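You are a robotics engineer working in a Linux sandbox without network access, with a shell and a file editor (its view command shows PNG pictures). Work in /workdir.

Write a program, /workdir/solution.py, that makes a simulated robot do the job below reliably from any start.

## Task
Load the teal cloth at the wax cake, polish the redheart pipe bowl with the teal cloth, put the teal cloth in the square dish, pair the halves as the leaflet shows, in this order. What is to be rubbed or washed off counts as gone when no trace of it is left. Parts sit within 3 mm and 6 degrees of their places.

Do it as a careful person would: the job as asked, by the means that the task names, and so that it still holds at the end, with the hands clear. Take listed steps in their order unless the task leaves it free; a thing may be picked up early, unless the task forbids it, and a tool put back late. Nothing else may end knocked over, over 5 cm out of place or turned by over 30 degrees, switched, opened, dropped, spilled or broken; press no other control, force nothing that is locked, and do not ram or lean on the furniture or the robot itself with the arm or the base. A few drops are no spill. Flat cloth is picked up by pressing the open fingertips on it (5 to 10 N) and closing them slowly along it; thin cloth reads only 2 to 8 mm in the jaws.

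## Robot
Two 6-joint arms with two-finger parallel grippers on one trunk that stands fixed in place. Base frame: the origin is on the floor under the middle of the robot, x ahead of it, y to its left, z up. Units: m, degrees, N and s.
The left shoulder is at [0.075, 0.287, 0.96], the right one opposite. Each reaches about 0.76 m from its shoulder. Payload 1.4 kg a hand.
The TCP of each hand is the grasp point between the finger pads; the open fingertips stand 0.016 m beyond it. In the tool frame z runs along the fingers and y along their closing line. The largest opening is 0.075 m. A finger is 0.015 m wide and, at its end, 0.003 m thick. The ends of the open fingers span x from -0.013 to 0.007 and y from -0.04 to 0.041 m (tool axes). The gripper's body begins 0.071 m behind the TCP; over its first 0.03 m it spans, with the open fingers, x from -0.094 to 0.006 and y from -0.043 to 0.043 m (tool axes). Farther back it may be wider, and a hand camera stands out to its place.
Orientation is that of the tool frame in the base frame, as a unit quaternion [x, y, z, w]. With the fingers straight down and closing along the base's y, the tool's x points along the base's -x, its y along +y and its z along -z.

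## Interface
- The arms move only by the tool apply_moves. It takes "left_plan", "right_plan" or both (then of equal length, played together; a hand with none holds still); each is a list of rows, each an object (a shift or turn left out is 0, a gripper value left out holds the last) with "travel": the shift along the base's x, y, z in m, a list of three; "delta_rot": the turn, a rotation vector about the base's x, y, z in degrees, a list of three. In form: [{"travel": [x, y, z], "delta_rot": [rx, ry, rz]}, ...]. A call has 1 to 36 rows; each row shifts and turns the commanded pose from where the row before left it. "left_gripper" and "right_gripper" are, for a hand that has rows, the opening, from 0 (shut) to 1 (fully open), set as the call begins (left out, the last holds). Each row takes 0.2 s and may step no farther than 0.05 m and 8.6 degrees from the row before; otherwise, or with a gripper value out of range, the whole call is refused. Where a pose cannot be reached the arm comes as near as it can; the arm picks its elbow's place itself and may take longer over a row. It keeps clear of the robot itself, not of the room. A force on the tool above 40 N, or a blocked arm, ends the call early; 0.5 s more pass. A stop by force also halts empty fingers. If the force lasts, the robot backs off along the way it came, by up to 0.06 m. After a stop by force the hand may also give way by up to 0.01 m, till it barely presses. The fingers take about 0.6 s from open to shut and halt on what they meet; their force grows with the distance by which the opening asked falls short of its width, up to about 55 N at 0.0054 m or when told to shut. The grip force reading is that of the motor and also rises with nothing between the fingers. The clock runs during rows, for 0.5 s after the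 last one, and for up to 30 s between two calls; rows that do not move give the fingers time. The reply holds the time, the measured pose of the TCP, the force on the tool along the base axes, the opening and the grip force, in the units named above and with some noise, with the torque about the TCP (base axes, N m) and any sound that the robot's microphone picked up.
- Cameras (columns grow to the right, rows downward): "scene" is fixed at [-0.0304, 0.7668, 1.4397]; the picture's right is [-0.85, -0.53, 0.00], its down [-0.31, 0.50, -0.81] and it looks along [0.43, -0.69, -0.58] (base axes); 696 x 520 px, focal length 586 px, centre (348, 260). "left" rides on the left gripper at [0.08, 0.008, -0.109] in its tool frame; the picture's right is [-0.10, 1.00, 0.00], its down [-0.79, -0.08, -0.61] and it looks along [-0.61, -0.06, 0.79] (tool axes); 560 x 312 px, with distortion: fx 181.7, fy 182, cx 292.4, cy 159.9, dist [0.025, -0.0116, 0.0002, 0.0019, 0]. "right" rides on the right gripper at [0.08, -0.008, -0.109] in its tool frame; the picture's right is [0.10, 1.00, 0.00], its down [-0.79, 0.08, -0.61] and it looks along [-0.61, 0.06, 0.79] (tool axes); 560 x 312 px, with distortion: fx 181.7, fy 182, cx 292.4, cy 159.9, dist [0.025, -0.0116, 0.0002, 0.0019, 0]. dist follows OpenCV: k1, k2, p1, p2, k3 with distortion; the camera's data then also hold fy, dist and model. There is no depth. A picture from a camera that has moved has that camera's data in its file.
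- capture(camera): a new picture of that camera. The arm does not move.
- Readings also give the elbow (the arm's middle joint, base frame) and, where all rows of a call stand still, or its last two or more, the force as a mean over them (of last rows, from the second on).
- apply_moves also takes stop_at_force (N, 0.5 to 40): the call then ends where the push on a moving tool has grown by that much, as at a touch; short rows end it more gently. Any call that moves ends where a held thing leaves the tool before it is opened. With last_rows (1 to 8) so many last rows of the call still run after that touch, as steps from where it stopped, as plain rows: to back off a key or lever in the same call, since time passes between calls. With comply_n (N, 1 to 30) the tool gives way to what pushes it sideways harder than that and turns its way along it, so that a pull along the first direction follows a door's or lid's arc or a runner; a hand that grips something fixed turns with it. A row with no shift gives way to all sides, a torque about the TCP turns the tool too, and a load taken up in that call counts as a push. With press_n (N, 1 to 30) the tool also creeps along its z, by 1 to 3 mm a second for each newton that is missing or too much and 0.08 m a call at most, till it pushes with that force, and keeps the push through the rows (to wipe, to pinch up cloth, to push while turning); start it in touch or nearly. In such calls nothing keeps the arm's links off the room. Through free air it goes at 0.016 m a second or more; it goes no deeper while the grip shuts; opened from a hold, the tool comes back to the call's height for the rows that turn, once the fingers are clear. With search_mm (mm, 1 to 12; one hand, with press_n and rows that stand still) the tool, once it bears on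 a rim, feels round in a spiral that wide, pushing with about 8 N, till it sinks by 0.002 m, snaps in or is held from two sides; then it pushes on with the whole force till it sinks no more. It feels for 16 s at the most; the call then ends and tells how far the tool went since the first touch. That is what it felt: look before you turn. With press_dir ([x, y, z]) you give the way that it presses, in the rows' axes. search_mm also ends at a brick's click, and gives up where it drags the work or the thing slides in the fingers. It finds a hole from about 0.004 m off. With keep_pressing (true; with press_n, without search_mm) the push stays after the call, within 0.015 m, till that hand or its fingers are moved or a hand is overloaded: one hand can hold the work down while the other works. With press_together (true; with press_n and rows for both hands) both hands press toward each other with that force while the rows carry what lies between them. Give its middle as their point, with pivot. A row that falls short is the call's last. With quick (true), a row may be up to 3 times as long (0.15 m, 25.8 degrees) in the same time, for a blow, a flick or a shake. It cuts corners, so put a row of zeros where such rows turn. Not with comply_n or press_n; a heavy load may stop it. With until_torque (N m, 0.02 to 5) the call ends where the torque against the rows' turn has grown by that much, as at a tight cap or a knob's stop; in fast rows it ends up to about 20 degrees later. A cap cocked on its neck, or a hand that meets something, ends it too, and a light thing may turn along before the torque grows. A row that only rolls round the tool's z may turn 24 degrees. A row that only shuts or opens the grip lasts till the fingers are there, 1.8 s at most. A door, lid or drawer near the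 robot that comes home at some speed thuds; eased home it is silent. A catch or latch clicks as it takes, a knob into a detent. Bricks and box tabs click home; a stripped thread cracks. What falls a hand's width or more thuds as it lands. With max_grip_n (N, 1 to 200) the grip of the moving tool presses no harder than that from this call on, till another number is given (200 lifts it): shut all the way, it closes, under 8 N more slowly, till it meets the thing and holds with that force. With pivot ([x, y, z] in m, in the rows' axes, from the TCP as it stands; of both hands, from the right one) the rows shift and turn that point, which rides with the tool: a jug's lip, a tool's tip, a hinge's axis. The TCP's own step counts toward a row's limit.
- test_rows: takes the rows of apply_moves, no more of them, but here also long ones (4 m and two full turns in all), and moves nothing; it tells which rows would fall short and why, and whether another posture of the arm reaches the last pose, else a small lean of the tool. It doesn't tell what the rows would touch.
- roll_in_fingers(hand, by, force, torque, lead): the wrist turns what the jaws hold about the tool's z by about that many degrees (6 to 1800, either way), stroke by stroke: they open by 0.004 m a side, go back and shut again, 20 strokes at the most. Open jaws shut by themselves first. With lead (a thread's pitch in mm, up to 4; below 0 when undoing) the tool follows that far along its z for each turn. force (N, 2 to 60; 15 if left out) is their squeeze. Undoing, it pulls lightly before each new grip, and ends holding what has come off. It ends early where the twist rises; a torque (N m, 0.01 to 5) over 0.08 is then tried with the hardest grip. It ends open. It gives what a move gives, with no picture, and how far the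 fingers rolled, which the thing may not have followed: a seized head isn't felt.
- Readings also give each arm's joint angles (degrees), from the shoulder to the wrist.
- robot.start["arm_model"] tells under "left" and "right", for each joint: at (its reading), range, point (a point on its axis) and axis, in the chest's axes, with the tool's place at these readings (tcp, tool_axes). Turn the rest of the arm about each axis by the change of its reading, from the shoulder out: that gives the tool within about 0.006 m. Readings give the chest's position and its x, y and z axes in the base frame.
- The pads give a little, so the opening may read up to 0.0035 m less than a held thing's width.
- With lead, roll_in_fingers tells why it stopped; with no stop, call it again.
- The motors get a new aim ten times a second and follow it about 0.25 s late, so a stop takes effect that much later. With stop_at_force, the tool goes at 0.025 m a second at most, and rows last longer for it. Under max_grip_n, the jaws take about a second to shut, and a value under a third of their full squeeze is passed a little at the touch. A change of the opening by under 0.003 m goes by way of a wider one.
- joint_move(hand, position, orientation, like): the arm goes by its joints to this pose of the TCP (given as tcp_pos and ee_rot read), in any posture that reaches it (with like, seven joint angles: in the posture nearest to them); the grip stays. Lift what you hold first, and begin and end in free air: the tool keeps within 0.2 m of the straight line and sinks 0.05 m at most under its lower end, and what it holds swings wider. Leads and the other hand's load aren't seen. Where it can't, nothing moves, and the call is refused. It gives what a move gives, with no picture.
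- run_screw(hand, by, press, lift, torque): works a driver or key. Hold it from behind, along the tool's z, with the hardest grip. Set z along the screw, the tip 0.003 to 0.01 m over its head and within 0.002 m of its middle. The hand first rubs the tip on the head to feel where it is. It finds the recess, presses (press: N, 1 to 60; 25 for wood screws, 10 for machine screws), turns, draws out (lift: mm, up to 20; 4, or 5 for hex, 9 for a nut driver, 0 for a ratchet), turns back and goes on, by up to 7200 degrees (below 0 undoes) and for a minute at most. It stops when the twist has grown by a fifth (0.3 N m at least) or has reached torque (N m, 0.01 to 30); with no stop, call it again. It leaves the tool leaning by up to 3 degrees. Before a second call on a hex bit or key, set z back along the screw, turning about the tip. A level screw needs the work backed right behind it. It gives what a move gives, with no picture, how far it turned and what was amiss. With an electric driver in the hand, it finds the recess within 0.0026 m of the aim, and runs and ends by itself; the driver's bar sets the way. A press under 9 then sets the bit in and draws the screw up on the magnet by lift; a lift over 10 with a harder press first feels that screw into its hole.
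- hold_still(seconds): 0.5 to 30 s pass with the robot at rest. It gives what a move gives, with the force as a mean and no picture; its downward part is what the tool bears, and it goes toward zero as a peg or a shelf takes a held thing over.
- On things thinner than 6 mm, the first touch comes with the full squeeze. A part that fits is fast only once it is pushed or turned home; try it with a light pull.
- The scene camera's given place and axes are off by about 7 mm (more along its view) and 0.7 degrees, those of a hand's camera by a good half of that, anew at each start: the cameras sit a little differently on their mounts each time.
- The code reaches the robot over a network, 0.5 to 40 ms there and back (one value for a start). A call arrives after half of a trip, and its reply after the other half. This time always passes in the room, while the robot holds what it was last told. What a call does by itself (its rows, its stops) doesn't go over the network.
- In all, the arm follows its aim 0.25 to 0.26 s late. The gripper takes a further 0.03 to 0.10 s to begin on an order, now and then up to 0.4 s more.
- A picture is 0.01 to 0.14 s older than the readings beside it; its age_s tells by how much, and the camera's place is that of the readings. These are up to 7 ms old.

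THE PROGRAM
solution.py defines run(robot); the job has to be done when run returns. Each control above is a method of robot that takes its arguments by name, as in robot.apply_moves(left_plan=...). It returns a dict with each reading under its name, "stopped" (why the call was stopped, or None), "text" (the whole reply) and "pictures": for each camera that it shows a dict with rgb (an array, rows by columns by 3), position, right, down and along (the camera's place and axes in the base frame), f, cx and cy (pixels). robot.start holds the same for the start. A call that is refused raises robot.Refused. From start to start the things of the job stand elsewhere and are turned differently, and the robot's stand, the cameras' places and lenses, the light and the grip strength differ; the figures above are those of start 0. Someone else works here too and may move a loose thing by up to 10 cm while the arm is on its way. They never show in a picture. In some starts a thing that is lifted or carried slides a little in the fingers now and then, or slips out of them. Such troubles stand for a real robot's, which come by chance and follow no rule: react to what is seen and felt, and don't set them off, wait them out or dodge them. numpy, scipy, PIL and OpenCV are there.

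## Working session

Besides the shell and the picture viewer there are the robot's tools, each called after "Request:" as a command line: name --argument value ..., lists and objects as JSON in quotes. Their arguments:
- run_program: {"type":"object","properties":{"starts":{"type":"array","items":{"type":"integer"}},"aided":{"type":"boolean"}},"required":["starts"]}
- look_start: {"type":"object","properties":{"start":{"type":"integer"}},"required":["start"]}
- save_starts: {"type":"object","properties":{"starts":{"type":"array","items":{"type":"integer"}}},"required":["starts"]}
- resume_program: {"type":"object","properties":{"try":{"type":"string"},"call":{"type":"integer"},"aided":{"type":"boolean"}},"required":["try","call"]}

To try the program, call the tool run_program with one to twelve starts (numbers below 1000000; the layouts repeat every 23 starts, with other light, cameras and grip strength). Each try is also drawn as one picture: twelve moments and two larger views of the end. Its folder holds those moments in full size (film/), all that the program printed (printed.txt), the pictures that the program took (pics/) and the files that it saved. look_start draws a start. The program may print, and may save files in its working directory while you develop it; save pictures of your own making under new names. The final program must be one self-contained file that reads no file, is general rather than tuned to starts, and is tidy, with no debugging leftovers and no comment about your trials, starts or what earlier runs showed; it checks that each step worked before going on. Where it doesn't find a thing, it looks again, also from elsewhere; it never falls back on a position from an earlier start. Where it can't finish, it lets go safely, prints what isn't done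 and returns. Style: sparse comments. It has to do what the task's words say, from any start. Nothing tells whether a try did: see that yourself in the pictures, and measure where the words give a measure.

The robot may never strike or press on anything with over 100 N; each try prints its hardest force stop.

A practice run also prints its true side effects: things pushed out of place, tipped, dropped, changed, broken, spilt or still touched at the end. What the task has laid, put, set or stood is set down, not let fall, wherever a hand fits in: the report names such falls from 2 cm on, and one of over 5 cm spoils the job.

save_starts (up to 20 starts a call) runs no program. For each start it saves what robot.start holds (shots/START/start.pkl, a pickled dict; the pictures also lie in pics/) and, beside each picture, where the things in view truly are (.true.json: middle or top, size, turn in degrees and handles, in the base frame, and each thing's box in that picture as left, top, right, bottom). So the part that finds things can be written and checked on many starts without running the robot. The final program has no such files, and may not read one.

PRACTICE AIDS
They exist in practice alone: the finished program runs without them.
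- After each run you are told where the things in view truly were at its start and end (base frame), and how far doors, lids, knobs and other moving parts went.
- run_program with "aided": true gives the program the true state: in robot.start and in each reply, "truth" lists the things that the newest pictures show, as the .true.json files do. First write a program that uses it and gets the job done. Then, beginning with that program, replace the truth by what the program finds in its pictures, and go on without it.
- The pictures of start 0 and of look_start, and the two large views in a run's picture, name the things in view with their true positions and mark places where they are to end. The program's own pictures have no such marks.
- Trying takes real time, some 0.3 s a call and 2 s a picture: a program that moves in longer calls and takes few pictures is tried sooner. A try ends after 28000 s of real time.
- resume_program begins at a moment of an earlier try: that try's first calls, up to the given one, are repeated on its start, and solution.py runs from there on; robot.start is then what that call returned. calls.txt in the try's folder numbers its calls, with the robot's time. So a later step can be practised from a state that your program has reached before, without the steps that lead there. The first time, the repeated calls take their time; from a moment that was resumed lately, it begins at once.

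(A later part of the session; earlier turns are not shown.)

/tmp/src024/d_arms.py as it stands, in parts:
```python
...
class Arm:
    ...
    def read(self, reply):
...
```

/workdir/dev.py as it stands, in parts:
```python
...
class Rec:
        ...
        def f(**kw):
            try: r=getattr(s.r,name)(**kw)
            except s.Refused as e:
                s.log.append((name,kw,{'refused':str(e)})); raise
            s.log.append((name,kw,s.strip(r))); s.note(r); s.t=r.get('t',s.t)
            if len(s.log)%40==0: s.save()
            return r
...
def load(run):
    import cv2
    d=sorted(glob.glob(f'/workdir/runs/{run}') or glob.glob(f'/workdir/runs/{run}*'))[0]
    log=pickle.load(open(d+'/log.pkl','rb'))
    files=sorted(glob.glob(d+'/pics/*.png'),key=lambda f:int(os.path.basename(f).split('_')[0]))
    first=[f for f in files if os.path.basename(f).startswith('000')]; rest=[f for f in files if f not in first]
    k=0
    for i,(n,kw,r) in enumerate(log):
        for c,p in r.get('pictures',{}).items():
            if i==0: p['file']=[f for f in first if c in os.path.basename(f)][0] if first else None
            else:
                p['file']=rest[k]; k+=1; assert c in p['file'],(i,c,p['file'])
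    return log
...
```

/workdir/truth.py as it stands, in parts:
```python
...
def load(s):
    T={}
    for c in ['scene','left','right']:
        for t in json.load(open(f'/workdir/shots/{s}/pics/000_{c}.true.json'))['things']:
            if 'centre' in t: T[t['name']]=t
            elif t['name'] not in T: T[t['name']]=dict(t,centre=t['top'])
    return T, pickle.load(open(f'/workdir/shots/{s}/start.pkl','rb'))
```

```bash
cd /workdir && tail -8 runs/027_start45/trace.txt | cut -c1-170; python sn.py 027_start45 "[15,53,54,55]" 2 1.5
```

```text
139 p48 t631 LEG boxwood bowl left False inf tilt 12.00 gap 52.00 [270.0 0.0] -90.00
139 p48 t631 DRAG boxwood bowl False left [-73.9 30.6 0.0] [12.0 -0.0 28.3] [-7, 76, 52, -2, 9, 79] TRUE [194.0, 142.0, 17.0] -167.0 0
147 p51 t650 dragged [16.7 -2.4 24.0 -1.1 -4.6 0.1] [11.1 -1.7 -4.8]
150 p52 t654 TROUBLE the boxwood bowl did not get to its place
152 p52 t658 LEG boxwood bowl left False inf tilt 12.00 gap 52.00 [270.0 0.0] -90.00
152 p52 t658 DRAG boxwood bowl True left [-73.9 30.6 0.0] [10.7 6.7 19.5] [-7, 84, 31, 10, -8, -8] TRUE [194.0, 141.0, 17.0] -167.0 0
156 p54 t667 reach 0.03 False 0.94 [3.7 -3.3 7.6 0.3 0.4 -0.0]
161 p55 t673 TROUBLE the boxwood bowl has movedTraceback (most recent call last):
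  File "/workdir/sn.py", line 17, in <module>
    a=sys.argv; log,S=snaps(a[1]); crop=eval(a[5]) if len(a)>5 else None
                      ~~~~~^^^^^^
  File "/workdir/sn.py", line 6, in snaps
    return dev.load(run),pickle.load(gzip.open(d+'/snaps.pkl.gz'))
           ~~~~~~~~^^^^^
  File "/workdir/dev.py", line 38, in load
    p['file']=rest[k]; k+=1; assert c in p['file'],(i,c,p['file'])
                                    ^^^^^^^^^^^^^^
AssertionError: (4, 'left', '/workdir/runs/027_start45/pics/218_scene.png')
```

View /workdir/v/a.jpg

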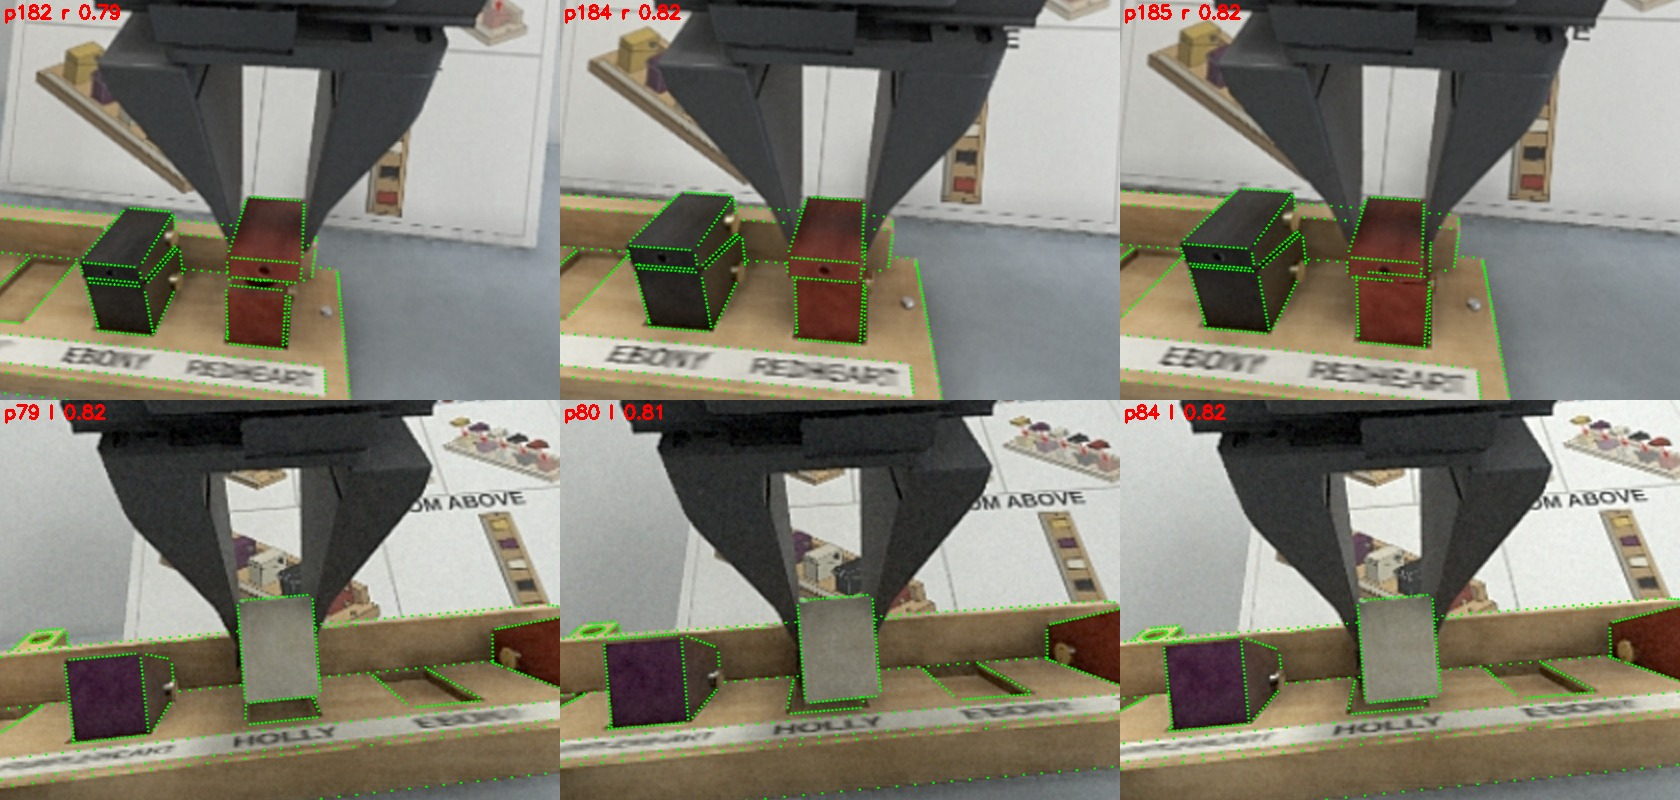

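```bash
cd /workdir && python - <<'E'
s=open('dev.py').read()
s=s.replace("    k=0\n    for i,(n,kw,r) in enumerate(log):","    k=0\n    if len(rest)>2 and [f.split('_')[-1] for f in rest[:3]]==['scene.png','left.png','right.png'] and len(rest)==3+sum(len(r.get('pictures',{})) for _,_,r in log[1:]): first,rest=rest[:3],rest[3:]\n    for i,(n,kw,r) in enumerate(log):")
open('dev.py','w').write(s)
E
ls runs/027_start45/pics | head -8; python sn.py 027_start45 "[15,53,54,55]" 2 1.3
```

```text
218_scene.json
218_scene.png
219_left.json
219_left.png
220_right.json
220_right.png
225_left.json
225_left.png
```

View /workdir/v/a.jpg

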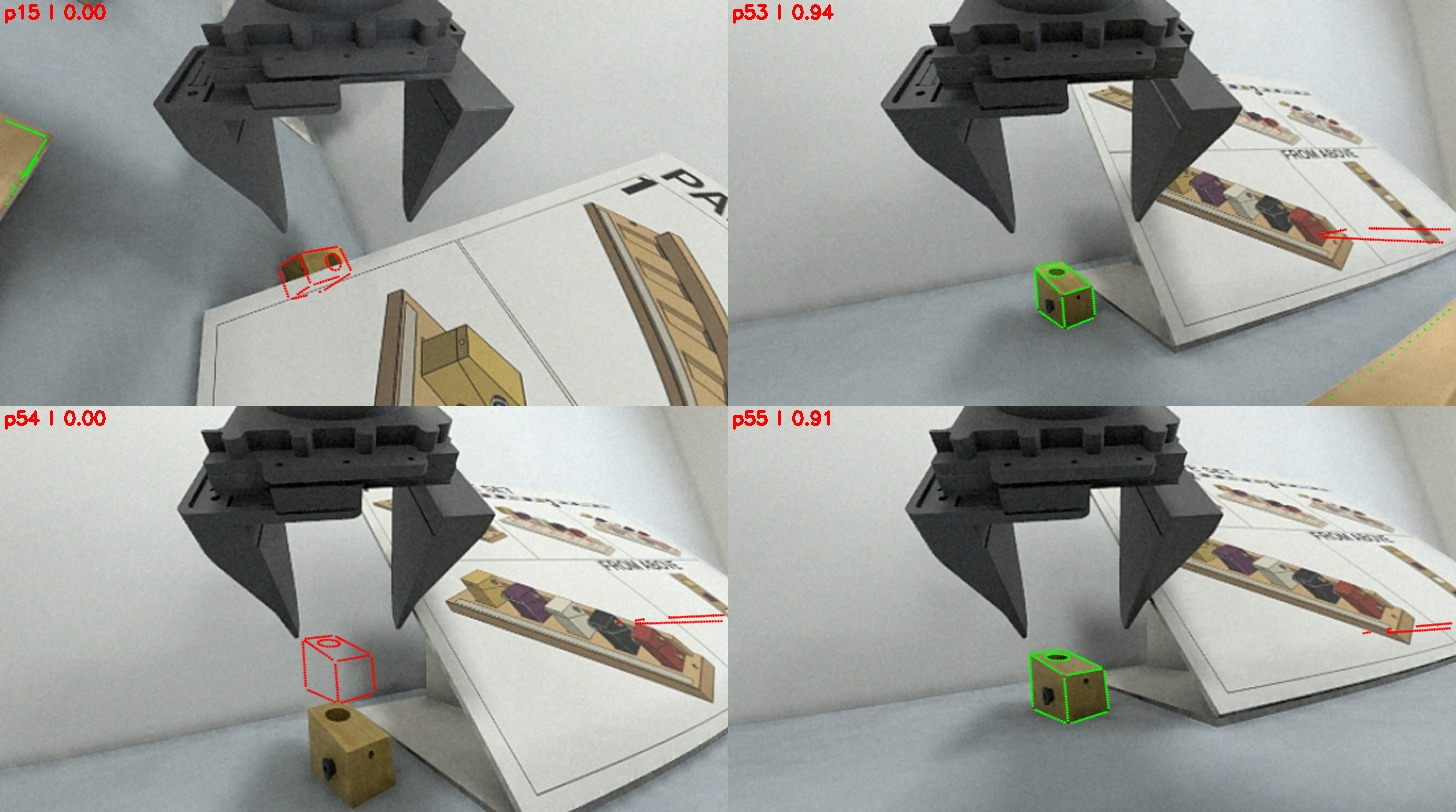

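```bash
cd /workdir && python - <<'E'
from exp import *
log=dev.load('027_start45')
for i in range(152,164):
    n,kw,r=log[i]
    if n=='capture':
        p=r['pictures']['left']; print(i,'cap',np.round(p['position'],3),np.round(p['along'],3),p.get('age_s')); continue
    print(i,n,len(kw.get('left_plan',[])),r['t'],r['left_joint angles'],r['left_tcp_pos'],r['left_contact_force'],r['stopped'])
E
python lagd.py 027_start45 153 162 | cut -c1-170; python -c "
import pickle;s=pickle.load(open('/workdir/shots/0/start.pkl','rb'));print([j['range'] for j in s['arm_model']['left']['joints']] if 'joints' in s['arm_model']['left'] else s['arm_model']['left'].keys())"
```

```text
152 apply_moves 9 658.5 [3.2, 43.1, 0.0, 93.7, -6.4, 93.8, 75.0] [0.6466, 0.2357, 0.849] [-1.9, 0.0, -5.7] None
153 apply_moves 22 663.6 [6.6, 67.7, 0.0, 52.1, 6.5, 81.3, -8.3] [0.7272, 0.2039, 0.8138] [-2.5, 1.3, 3.6] None
154 cap [0.6  0.26 0.81] [ 0.93 -0.38  0.03] 0.022
155 apply_moves 8 666.6 [6.6, 86.4, 0.0, 22.1, 16.5, 80.7, -7.5] [0.7582, 0.1978, 0.7828] [3.0, 0.0, 1.5] None
156 cap [0.63 0.25 0.78] [ 0.93 -0.38  0.06] 0.022
157 apply_moves 3 669.0 [7.0, 85.5, 0.0, 24.0, 15.9, 81.9, -6.9] [0.7564, 0.1968, 0.7807] [4.8, 1.2, -5.1] None
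158 apply_moves 2 669.9 [6.5, 84.6, 0.0, 23.9, 14.3, 81.0, -7.3] [0.7646, 0.1996, 0.798] [8.2, -1.0, -3.4] None
159 apply_moves 3 671.1 [6.5, 82.8, 0.0, 28.6, 11.5, 80.9, -7.3] [0.7618, 0.1998, 0.792] [-9.8, 0.2, 3.7] None
160 apply_moves 7 673.0 [6.4, 89.0, 0.0, 19.9, 11.5, 80.8, -7.4] [0.7724, 0.1993, 0.7839] [1.3, -0.3, 4.0] None
161 cap [0.65 0.25 0.77] [ 0.92 -0.37  0.14] 0.016
162 apply_moves 4 675.3 [6.5, 88.7, 0.0, 17.5, 11.8, 81.0, -7.3] [0.7796, 0.1974, 0.8052] [-6.3, 0.5, 2.7] None
163 apply_moves 8 677.4 [6.1, 76.7, 0.0, 39.8, -1.2, 80.0, -6.3] [0.773, 0.1991, 0.8234] [-0.8, -1.6, -4.3] None
153 l 22 dc  -3.97  28.48 -38.80   8.22 -13.40 -83.92 | dq  -3.39  24.58 -41.61  12.88 -12.51 -83.30 | lag  -0.76   2.01   0.87  -2.55  -0.65  -0.60
155 l 8 dc   0.02  17.69 -30.47  11.53  -0.71   2.51 | dq  -0.01  18.71 -29.98  10.02  -0.62   0.79 | lag  -0.73   1.00   0.38  -1.04  -0.73   1.12
157 l 3 dc  -0.26  -4.28  -0.00   0.00   3.13  -0.00 | dq  -0.35  -0.87   1.90  -0.62   1.23   0.60 | lag  -0.63  -2.41  -1.52  -0.42   1.17   0.52
158 l 2 dc   1.45  -0.36   0.00  -2.80  -3.08  -1.77 | dq   0.49  -0.94  -0.11  -1.58  -0.91  -0.39 | lag   0.32  -1.83  -1.41  -1.63  -0.99  -0.87
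159 l 3 dc   0.00   4.64   0.00  -0.00  -0.00  -0.05 | dq   0.01  -1.73   4.73  -2.79  -0.09  -0.03 | lag   0.32   4.54  -6.14   1.16  -0.90  -0.88
160 l 7 dc   0.02   2.96   0.28  -4.17  -0.11   0.13 | dq   0.08   6.12  -8.74  -0.00  -0.10  -0.08 | lag   0.26   1.38   2.88  -3.00  -0.91  -0.68
162 l 4 dc  -0.59  -1.64  -2.78   3.11   1.22   0.90 | dq  -0.12  -0.31  -2.41   0.29   0.18   0.09 | lag  -0.21   0.06   2.52  -0.19   0.13   0.13
dict_keys(['at', 'range', 'point', 'axis', 'slides', 'tcp', 'tool_axes'])
```

```bash
cd /workdir && ls -la && wc -l src/*.py && cat driver.py && cat build.py
```

```text
total 320
drwxr-xr-x 10 agent agent   4096 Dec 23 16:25 .
drwxr-xr-x 22 root  root    4096 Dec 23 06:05 ..
drwxr-xr-x  2 agent agent   4096 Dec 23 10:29 __pycache__
-rw-r--r--  1 agent agent   1235 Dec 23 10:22 bl.py
-rw-r--r--  1 agent agent    670 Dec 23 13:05 build.py
-rw-r--r--  1 agent agent   3408 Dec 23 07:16 bundle.py
-rw-r--r--  1 agent agent    555 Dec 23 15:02 crop.py
-rw-r--r--  1 agent agent   2098 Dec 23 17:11 dev.py
-rw-r--r--  1 agent agent    159 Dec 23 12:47 driver.py
-rw-r--r--  1 agent agent    854 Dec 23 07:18 errm.py
-rw-r--r--  1 agent agent    929 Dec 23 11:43 exa.py
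-rw-r--r--  1 agent agent   3553 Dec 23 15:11 exp.py
-rw-r--r--  1 agent agent    623 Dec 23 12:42 exs.py
-rw-r--r--  1 agent agent 101756 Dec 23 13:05 final.py
-rw-r--r--  1 agent agent   3550 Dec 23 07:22 fing.py
-rw-r--r--  1 agent agent    253 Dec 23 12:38 fm.py
-rw-r--r--  1 agent agent   1090 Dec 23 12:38 fm2.py
-rw-r--r--  1 agent agent   2323 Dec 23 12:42 gam.py
-rw-r--r--  1 agent agent    731 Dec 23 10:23 ht.py
-rw-r--r--  1 agent agent   1487 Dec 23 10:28 lagd.py
-rw-r--r--  1 agent agent    508 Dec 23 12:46 lean.py
-rw-r--r--  1 agent agent   2407 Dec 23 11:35 mer.py
-rw-r--r--  1 agent agent   1128 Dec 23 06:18 mos.py
drwxr-xr-x  6 agent agent   4096 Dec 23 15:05 old
drwxr-xr-x  2 agent agent   4096 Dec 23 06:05 pics
-rw-r--r--  1 agent agent   1772 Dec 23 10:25 pl.py
drwxr-xr-x 52 agent agent   4096 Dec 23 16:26 runs
-rwxr-xr-x  1 agent agent    553 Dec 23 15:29 seat.sh
drwxr-xr-x 25 agent agent   4096 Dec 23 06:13 shots
-rw-r--r--  1 agent agent    428 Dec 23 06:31 show.py
-rw-r--r--  1 agent agent   1864 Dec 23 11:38 sl2.py
-rw-r--r--  1 agent agent    859 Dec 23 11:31 slips.py
-rw-r--r--  1 agent agent   1233 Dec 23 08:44 sn.py
-rw-r--r--  1 agent agent    287 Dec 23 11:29 snm.py
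-rw-r--r--  1 agent agent    159 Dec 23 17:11 solution.py
drwxr-xr-x  3 agent agent   4096 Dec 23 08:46 src
drwxr-xr-x  3 agent agent   4096 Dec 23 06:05 start0
-rw-r--r--  1 agent agent   1838 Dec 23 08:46 surv.py
-rw-r--r--  1 agent agent    358 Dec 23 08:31 t1.py
-rw-r--r--  1 agent agent   1394 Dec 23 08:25 t2.py
-rw-r--r--  1 agent agent    962 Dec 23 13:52 t3.py
-rw-r--r--  1 agent agent    753 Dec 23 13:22 t4.py
-rw-r--r--  1 agent agent   1060 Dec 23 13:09 t5.py
-rw-r--r--  1 agent agent   1134 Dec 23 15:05 t6.py
-rw-r--r--  1 agent agent    878 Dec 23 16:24 t7.py
-rw-r--r--  1 agent agent   1463 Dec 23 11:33 top.py
-rwxr-xr-x  1 agent agent    199 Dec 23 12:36 tr.sh
-rw-r--r--  1 agent agent    373 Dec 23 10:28 truth.py
drwxr-xr-x  2 agent agent   4096 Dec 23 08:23 v
-rw-r--r--  1 agent agent   1318 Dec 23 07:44 vis.py
-rw-r--r--  1 agent agent   2463 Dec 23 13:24 x_drag.py
-rw-r--r--  1 agent agent   2139 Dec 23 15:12 x_drop.py
-rw-r--r--  1 agent agent    631 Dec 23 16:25 x_far.py
-rw-r--r--  1 agent agent    400 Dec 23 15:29 x_pair.py
   153 src/a_kin.py
   175 src/b_shapes.py
   230 src/c_view.py
   283 src/d_arms.py
   462 src/e_world.py
   248 src/f_plan.py
   392 src/g_hands.py
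   296 src/h_job.py
    30 src/hooks.py
  2269 total
import sys; sys.path[:0]=['/workdir','/workdir/src']
import dev, hooks, h_job
def run(robot):
    r=dev.Rec(robot)
    try: h_job.run(r)
    finally: r.save()
"""build.py: concatenates src/a..h into one self-contained file (final.py)"""
import glob,re,sys
out=[]
for i,f in enumerate(sorted(glob.glob('/workdir/src/[a-h]_*.py'))):
    L=[l.rstrip('\n') for l in open(f)]
    L=[l for l in L if not l.endswith('# dev') and not re.match(r'from [a-h]_\w+ import \*',l)]
    out.append('\n'.join(L).strip('\n'))
s='\n\n\n'.join(out)+'\n'
s=re.sub(r'\n{4,}','\n\n\n',s)
s=s.replace('import Rotation\n\n\n','import Rotation\n\n')
open(sys.argv[1] if len(sys.argv)>1 else '/workdir/final.py','w').write(s)
compile(s,'final','exec')
print(len(s.splitlines()),'lines; dev words:',re.findall(r'\b(trace|snap|true\(|truth|hooks|dev)\b',s))
```

```bash
cd /workdir && cat src/a_kin.py src/b_shapes.py
```

```text
from collections import namedtuple
from itertools import product

import numpy as np
import cv2
from scipy import ndimage
from scipy.linalg import block_diag
from scipy.spatial import ConvexHull, cKDTree
from scipy.spatial.transform import Rotation

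from hooks import trace, snap, true  # dev

TABLE = 0.74
SIDE = {'left': 1, 'right': -1}
FLIP = np.diag([-1., 1., -1.])
UPPER, FORE, FORE_BEND = 0.264, np.hypot(0.245, 0.06), np.degrees(np.arctan2(0.06, 0.245))
WRIST_LINK, WRIST_TO_TCP = 0.074, np.array([0.044, 0., 0.1663])
# Joints: azimuth, shoulder, elbow, wrist pitch, wrist yaw, roll; signed alike for both arms.
Q_LOW = np.array([-140., -80., 24., -84., -80., -113.])
Q_HIGH = np.array([140., 112., 168., 84., 80., 113.])


def axis_turn(k, deg):
    a = np.radians(np.asarray(deg, float))
    i, j = (k + 1) % 3, (k + 2) % 3
    R = np.zeros(a.shape + (3, 3))
    R[..., k, k] = 1
    R[..., i, i] = R[..., j, j] = np.cos(a)
    R[..., j, i], R[..., i, j] = np.sin(a), -np.sin(a)
    return R


def rx(deg):
    return axis_turn(0, deg)


def ry(deg):
    return axis_turn(1, deg)


def rz(deg):
    return axis_turn(2, deg)


def pose(R=np.eye(3), p=(0, 0, 0)):
    R, p = np.asarray(R, float), np.asarray(p, float)
    T = np.zeros(np.broadcast_shapes(R.shape[:-2], p.shape[:-1]) + (4, 4))
    T[..., :3, :3], T[..., :3, 3], T[..., 3, 3] = R, p, 1
    return T


def shift(x=0., y=0., z=0.):
    return pose(p=(x, y, z))


def inv(T):
    return np.linalg.inv(T)


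def apply(T, P):
    return np.asarray(P, float) @ np.swapaxes(T[..., :3, :3], -1, -2) + (T[..., None, :3, 3] if T.ndim > 2 else T[:3, 3])


def rotvec(R):
    return Rotation.from_matrix(R[..., :3, :3]).as_rotvec(degrees=True)


def turn(v):
    return Rotation.from_rotvec(v, degrees=True).as_matrix()


def yaw_of(T):
    return np.degrees(np.arctan2(T[..., 1, 0], T[..., 0, 0]))


def wrap(deg):
    return (deg + 180) % 360 - 180


def norm(v, axis=-1):
    return np.linalg.norm(v, axis=axis)


def aim(azimuth, tilt):
    """Fingers down, leaning forward by tilt toward the azimuth, closing level."""
    return rz(azimuth) @ ry(-np.asarray(tilt, float)) @ FLIP


def blend(A, B, s):
    s = np.asarray(s, float)[..., None]
    return pose(turn(s * rotvec(B[:3, :3] @ A[:3, :3].T)) @ A[:3, :3], A[:3, 3] + s * (B[:3, 3] - A[:3, 3]))


def between(A, B):
    """Shift and turn (degrees) that take pose A to pose B, in base axes."""
    turned = B[..., :3, :3] @ np.swapaxes(A[..., :3, :3], -1, -2)
    return np.concatenate([B[..., :3, 3] - A[..., :3, 3], rotvec(turned)], -1)


def nudged(T, d):
    return pose(turn(d[..., 3:]) @ T[..., :3, :3], T[..., :3, 3] + d[..., :3])


def spread(mm, deg):
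    return np.diag(np.r_[np.broadcast_to(mm, 3) / 1000, np.broadcast_to(deg, 3)] ** 2)


def on_table(x, y, yaw=0.):
    return pose(rz(yaw), np.stack(np.broadcast_arrays(x, y, TABLE), -1))


def ramp(x, zero, one):
    return np.clip((x - zero) / (one - zero), 0, 1)


def chain(side, q):
    """Tool pose and the points shoulder, elbow, wrist pitch, wrist centre."""
    q = np.asarray(q, float)
    A = rz(q[..., 0])
    shoulder = np.array([0.06, 0.3 * side, 0.96]) + 0.02 * A[..., 0]
    elbow = shoulder + UPPER * (A @ ry(q[..., 1]))[..., 2]
    wrist = elbow + FORE * (A @ ry(q[..., 1] + q[..., 2] - FORE_BEND))[..., 2]
    B = A @ ry(q[..., 1] + q[..., 2] + q[..., 3] - 180)
    centre = wrist - WRIST_LINK * B[..., 2]
    R = B @ rx(q[..., 4]) @ rz(q[..., 5]) @ FLIP
    return pose(R, centre + R @ WRIST_TO_TCP), (shoulder, elbow, wrist, centre)


def fk(side, q):
    return chain(side, q)[0]


def ik(side, T):
    """Joint angles for tool poses; NaN where the arm is too short."""
    R = T[..., :3, :3]
    c = T[..., :3, 3] - R @ WRIST_TO_TCP - np.array([0.06, 0.3 * side, 0.96])
    azimuth = np.degrees(np.arctan2(c[..., 1], c[..., 0]))
    M = rz(-azimuth) @ R @ FLIP
    pitch = np.arctan2(M[..., 0, 2], M[..., 2, 2])
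    yaw = -np.degrees(np.arcsin(np.clip(M[..., 1, 2], -1, 1)))
    roll = np.degrees(np.arctan2(M[..., 1, 0], M[..., 1, 1]))
    out = np.hypot(c[..., 0], c[..., 1]) - 0.02 + WRIST_LINK * np.sin(pitch)
    up = c[..., 2] + WRIST_LINK * np.cos(pitch)
    with np.errstate(invalid='ignore'):
        bend = np.arccos((out ** 2 + up ** 2 - UPPER ** 2 - FORE ** 2) / (2 * UPPER * FORE))
    lean = np.degrees(np.arctan2(out, up) - np.arctan2(FORE * np.sin(bend), UPPER + FORE * np.cos(bend)))
    elbow = np.degrees(bend) + FORE_BEND
    return np.stack([azimuth, lean, elbow, np.degrees(pitch) + 180 - lean - elbow, yaw, roll], -1)


def joint_room(q):
    """Degrees left to the nearest joint limit; negative where out of reach."""
    return np.nan_to_num(np.minimum(q - Q_LOW, Q_HIGH - q).min(-1), nan=-99.)
from a_kin import *


class Solid:
    """A convex body with its face planes and its edges."""

    def __init__(self, points):
        points = np.asarray(points, float)
        hull = ConvexHull(points)
        self.points = points[hull.vertices]
        self.planes = hull.equations[np.unique(hull.equations.round(5) + 0., axis=0, return_index=True)[1]]
        on = np.abs(self.points @ self.planes[:, :3].T + self.planes[:, 3]) < 1e-6
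        self.edges = []
        for i in range(len(on)):
            for j in range(i):
                faces = np.flatnonzero(on[i] & on[j])
                if len(faces) == 2:
                    self.edges.append([self.points[i], self.points[j], *self.planes[faces, :3]])

    def distance(self, P):
        return (P @ self.planes[:, :3].T + self.planes[:, 3]).max(-1)

    def hides(self, eye, P, grow=0.):
        """Whether the body lies between the eye and the points."""
        a = self.planes[:, :3] @ eye + self.planes[:, 3] - grow
        b = P @ self.planes[:, :3].T + self.planes[:, 3] - grow
        with np.errstate(divide='ignore', invalid='ignore'):
            t = a / (a - b)
        enter = np.where(a > 0, np.where(b > 0, 2, t), 0).max(-1)
        leave = np.where((a <= 0) & (b > 0), t, 1).min(-1)
        return enter < leave


def box(x, y, z):
    return Solid([(a, b, c) for a in x for b in y for c in z])


def outline(points, normal):
    return [[a, b, normal, normal] for a, b in zip(points, np.roll(points, -1, 0))]


def rectangle(x, y, z):
    return np.array([(x[0], y[0], z), (x[1], y[0], z), (x[1], y[1], z), (x[0], y[1], z)])


class Shape:
    """Solids, further edges to look for, and lumps that only hide things or get in the way."""

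    def __init__(self, solids, marks=(), lumps=()):
        self.solids, self.lumps = list(solids), list(lumps)
        self.edges = np.array([e for s in solids for e in s.edges] + list(marks), float)
        self.is_mark = np.arange(len(self.edges)) >= len(self.edges) - len(marks)
        self.points = np.vstack([s.points for s in solids] or self.edges[:, 0])
        self.middle, self.corners = self.points.mean(0), np.vstack([self.points] + [s.points for s in lumps])
        groups = [s.points for s in solids] if len(solids) > 1 else [self.corners]
        self.boxes = [(shift(*(P.max(0) + P.min(0)) / 2), np.ptp(P, axis=0) / 2) for P in groups]
        mix = np.random.default_rng(0).dirichlet(np.full(len(self.points), 0.3), 40)
        self.probes = self.middle + 0.85 * (np.vstack([self.points, mix @ self.points]) - self.middle)


UP = np.array([0., 0., 1.])
LENGTH, WIDTH, SLOPE = 0.0447, 0.0258, 15.3
SEAT = pose(ry(SLOPE), (0, 0, 0.0286))
STUD = {'bowl': np.array([0.0074, 0., 0.0112]), 'stem': np.array([0.0087, 0., 0.0093])}
STUD_RADIUS = 0.0044


def ring(radius, count):
    return radius * rz(np.arange(count) * 360 / count)[..., 0]


def half_block(kind):
    """Bowl and stem are a block cut on a slope. Each rests on its z = 0, with its studs toward +x."""
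    level = 0. if kind == 'bowl' else 0.0434
    corners = [(x * LENGTH / 2, y * WIDTH / 2, z) for x in (-1, 1) for y in (-1, 1)
               for z in (level, SEAT[2, 3] - x * LENGTH / 2 * np.tan(np.radians(SLOPE)))]
    disc = STUD[kind] + ring(STUD_RADIUS, 8)[:, [0, 2, 1]]
    studs = [Solid(np.vstack([disc + (0, y * 0.0131, 0), disc + (0, y * 0.0172, 0)])) for y in (-1, 1)]
    if kind == 'stem':
        return Shape([Solid(apply(inv(SEAT), corners))], (), studs)
    hole = apply(SEAT, ring(0.0077, 12) * (1.037, 1, 1) + (-0.0078, 0, 0))
    return Shape([Solid(corners)], outline(hole, SEAT[:3, 2]), studs)


RACK_TOP, POCKET_DEPTH = 0.015, 0.005
WOODS = {'boxwood': 'wood', 'purpleheart': 'purple', 'holly': 'pale', 'ebony': 'dark', 'redheart': 'red'}
POCKETS = {wood: shift(0, (2 - k) * 0.0619, RACK_TOP - POCKET_DEPTH) for k, wood in enumerate(WOODS)}


def rack_shape():
    marks = outline(rectangle((-0.0437, -0.03), (-0.1553, 0.1553), RACK_TOP), UP)
    for T in POCKETS.values():
        rim = outline(apply(T, rectangle((-0.0235, 0.0235), (-0.0141, 0.0141), POCKET_DEPTH)), UP)
        marks += [rim[0], rim[2], rim[3]]
    shape = Shape([box((-0.0477, 0.0364), (-0.1649, 0.1649), (0, RACK_TOP)),
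                   box((0.0239, 0.0365), (-0.1495, 0.1495), (RACK_TOP, 0.0397))], marks)
    along = np.linspace(-1, 1, 21)
    shape.probes = np.array([(x, y * 0.147, z) for y in along for x, z in
                             ((-0.0477, 0.005), (-0.022, 0.015), (0., 0.015), (0.024, 0.022), (0.024, 0.036))])
    shape.around = np.array([(x, y * 0.15, z) for y in along for x, z in ((-0.057, 0), (-0.037, 0.015), (0.036, 0.048))]
                            + [(x, y, 0.005) for x in np.linspace(-0.045, 0.02, 6) for y in (-0.19, -0.176, 0.176, 0.19)])
    return shape


def dish_shape():
    x, y, c = 0.0625, 0.0525, 0.014
    rim = [[np.array(a) * (s, s, 1), np.array(b) * (s, s, 1), UP, UP] for s in (1, -1)
           for a, b in (((c - x, y, 0.016), (x - c, y, 0.016)), ((x, c - y, 0.016), (x, y - c, 0.016)))]
    return Shape([], rim, [box((-x, x), (-y, y), (0, 0.016))])


SHAPES = {'bowl': half_block('bowl'), 'stem': half_block('stem'), 'rack': rack_shape(), 'dish': dish_shape(),
          'wax': Shape([box((-0.0245, 0.0245), (-0.037, 0.037), (0, 0.0295))]),
          'cloth': Shape([], outline(rectangle((-0.0425, 0.0425), (-0.05, 0.05), 0.003), UP), [box((-0.0425, 0.0425), (-0.05, 0.05), (0, 0.005))])}


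def lying(shape, down):
    """The pose in which a part lies still on the side that faces this way, with its middle over the origin."""
    planes = Solid(shape.corners).planes
    depth = -planes @ np.r_[shape.middle, 1]
    k = np.where(planes[:, :3] @ down > 0.9, depth, 1).argmin()
    R = Rotation.align_vectors([-UP, (0.6, 0.8, 0)], [planes[k, :3], (0.6, 0.8, 0)], [1, 1e-6])[0].as_matrix()
    return pose(R, depth[k] * UP - R @ shape.middle)


def rest_of(kind, T):
    return max(RESTS[kind], key=lambda rest: rest[2, :3] @ T[2, :3])


def settled(kind, T):
    """Where a part that is let go at the table comes to rest."""
    rest = rest_of(kind, T)
    return on_table(*apply(T, SHAPES[kind].middle)[:2], yaw_of(T @ inv(rest))) @ rest


def upright(T):
    return T[2, 2] > 0.9


FACING = np.array([(0, 0, -1), (0, 0, 1), (0, 1, 0), (0, -1, 0), (1, 0, 0), (-1, 0, 0)])
RESTS = {'bowl': [lying(SHAPES['bowl'], down) for down in FACING], 'stem': [lying(SHAPES['stem'], down) for down in FACING[:5]]}
FINGER_NEAR = np.array([(0.006, 0.00265, 0.0147), (0.006, 0.0049, 0.), (0.006, 0.0084, -0.015), (0.006, 0.0218, -0.046)])
FINGER_FAR = np.array([(-0.003, 0, 0.016), (-0.0155, 0, 0.005), (-0.0298, 0.0008, -0.012), (-0.046, 0.002, -0.03)])
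TIP = np.array([0.0015, 0., 0.016])


def hand_outline(gap, side):
    """The open gripper's outline in its own camera: the ends of each edge and the way out of it."""
    ahead = (0.6, 0, 0.8)
    edges = [(a, b, (0, 1, 0)) for a, b in zip(FINGER_NEAR, FINGER_NEAR[1:])]
    edges += [(a, b, (0, -1, 0)) for a, b in zip(FINGER_FAR, FINGER_FAR[1:])]
    edges += [((0.006, 0, 0.0147), (0.006, 0.0018, 0.0147), ahead)]
    edges = np.array(edges) + np.array([1, 1, 0])[:, None] * (0, gap / 2, 0)
    across = [((0.006, gap / 2 - 0.019, -0.0632), (0.006, gap / 2 - 0.033, -0.0632), ahead),
              ((0.006, -0.002, -0.0734), (0.006, -0.012, -0.0734), ahead)]
    return np.concatenate([edges, edges * (1, -1, 1), np.array(across) * (1, side, 1)])


def hand_pieces(gap):
    """Corners of convex pieces that together cover the gripper."""
    root = [(x, y, z) for x, z in ((0.007, -0.056), (0.007, -0.076), (-0.09, -0.076)) for y in (0.002, 0.0265)]
    pad = FINGER_NEAR * (1, 0, 1)
    finger = [np.vstack([FINGER_NEAR[:3], pad[:3], FINGER_FAR[:3]]), np.vstack([FINGER_NEAR[2:], pad[2:], FINGER_FAR[2:], root])]
    pieces = [(piece + (0, gap / 2, 0)) * (1, s, 1) for piece in finger for s in (1, -1)]
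    return pieces + [np.array([(x, y, z) for x in (-0.094, 0.007) for y in (-0.056, 0.056) for z in (-0.0625, -0.1, -0.14)])]


def hand_balls(gap, side):
    """Balls (x, y, z, radius) that stand for the hand in clearance checks; the camera comes last."""
    finger = np.array([(5, 14, 1.5), (-4, 14, 1.5), (4, 4, 2.3), (-12, 4, 2.3), (2, -12, 4), (-12, -12, 4), (-25, -12, 4),
                       (-2, -32, 8), (-21, -32, 8), (-40, -32, 8), (-6, -55, 13), (-30, -55, 13), (-55, -55, 13), (-80, -62, 13)]) / 1000
    balls = [(x, s * (gap / 2 + r), z, r) for x, z, r in finger for s in (1, -1)]
    balls += [(x, y, -0.092, 0.025) for x in (-0.018, -0.07) for y in (-0.028, 0.028)]
    balls += [(-0.044, 0, -0.14, 0.04), (0.015, 0, -0.125, 0.012), (0.048, 0, -0.117, 0.012), (0.08, side * 0.008, -0.109, 0.017)]
    return np.array(balls)
```

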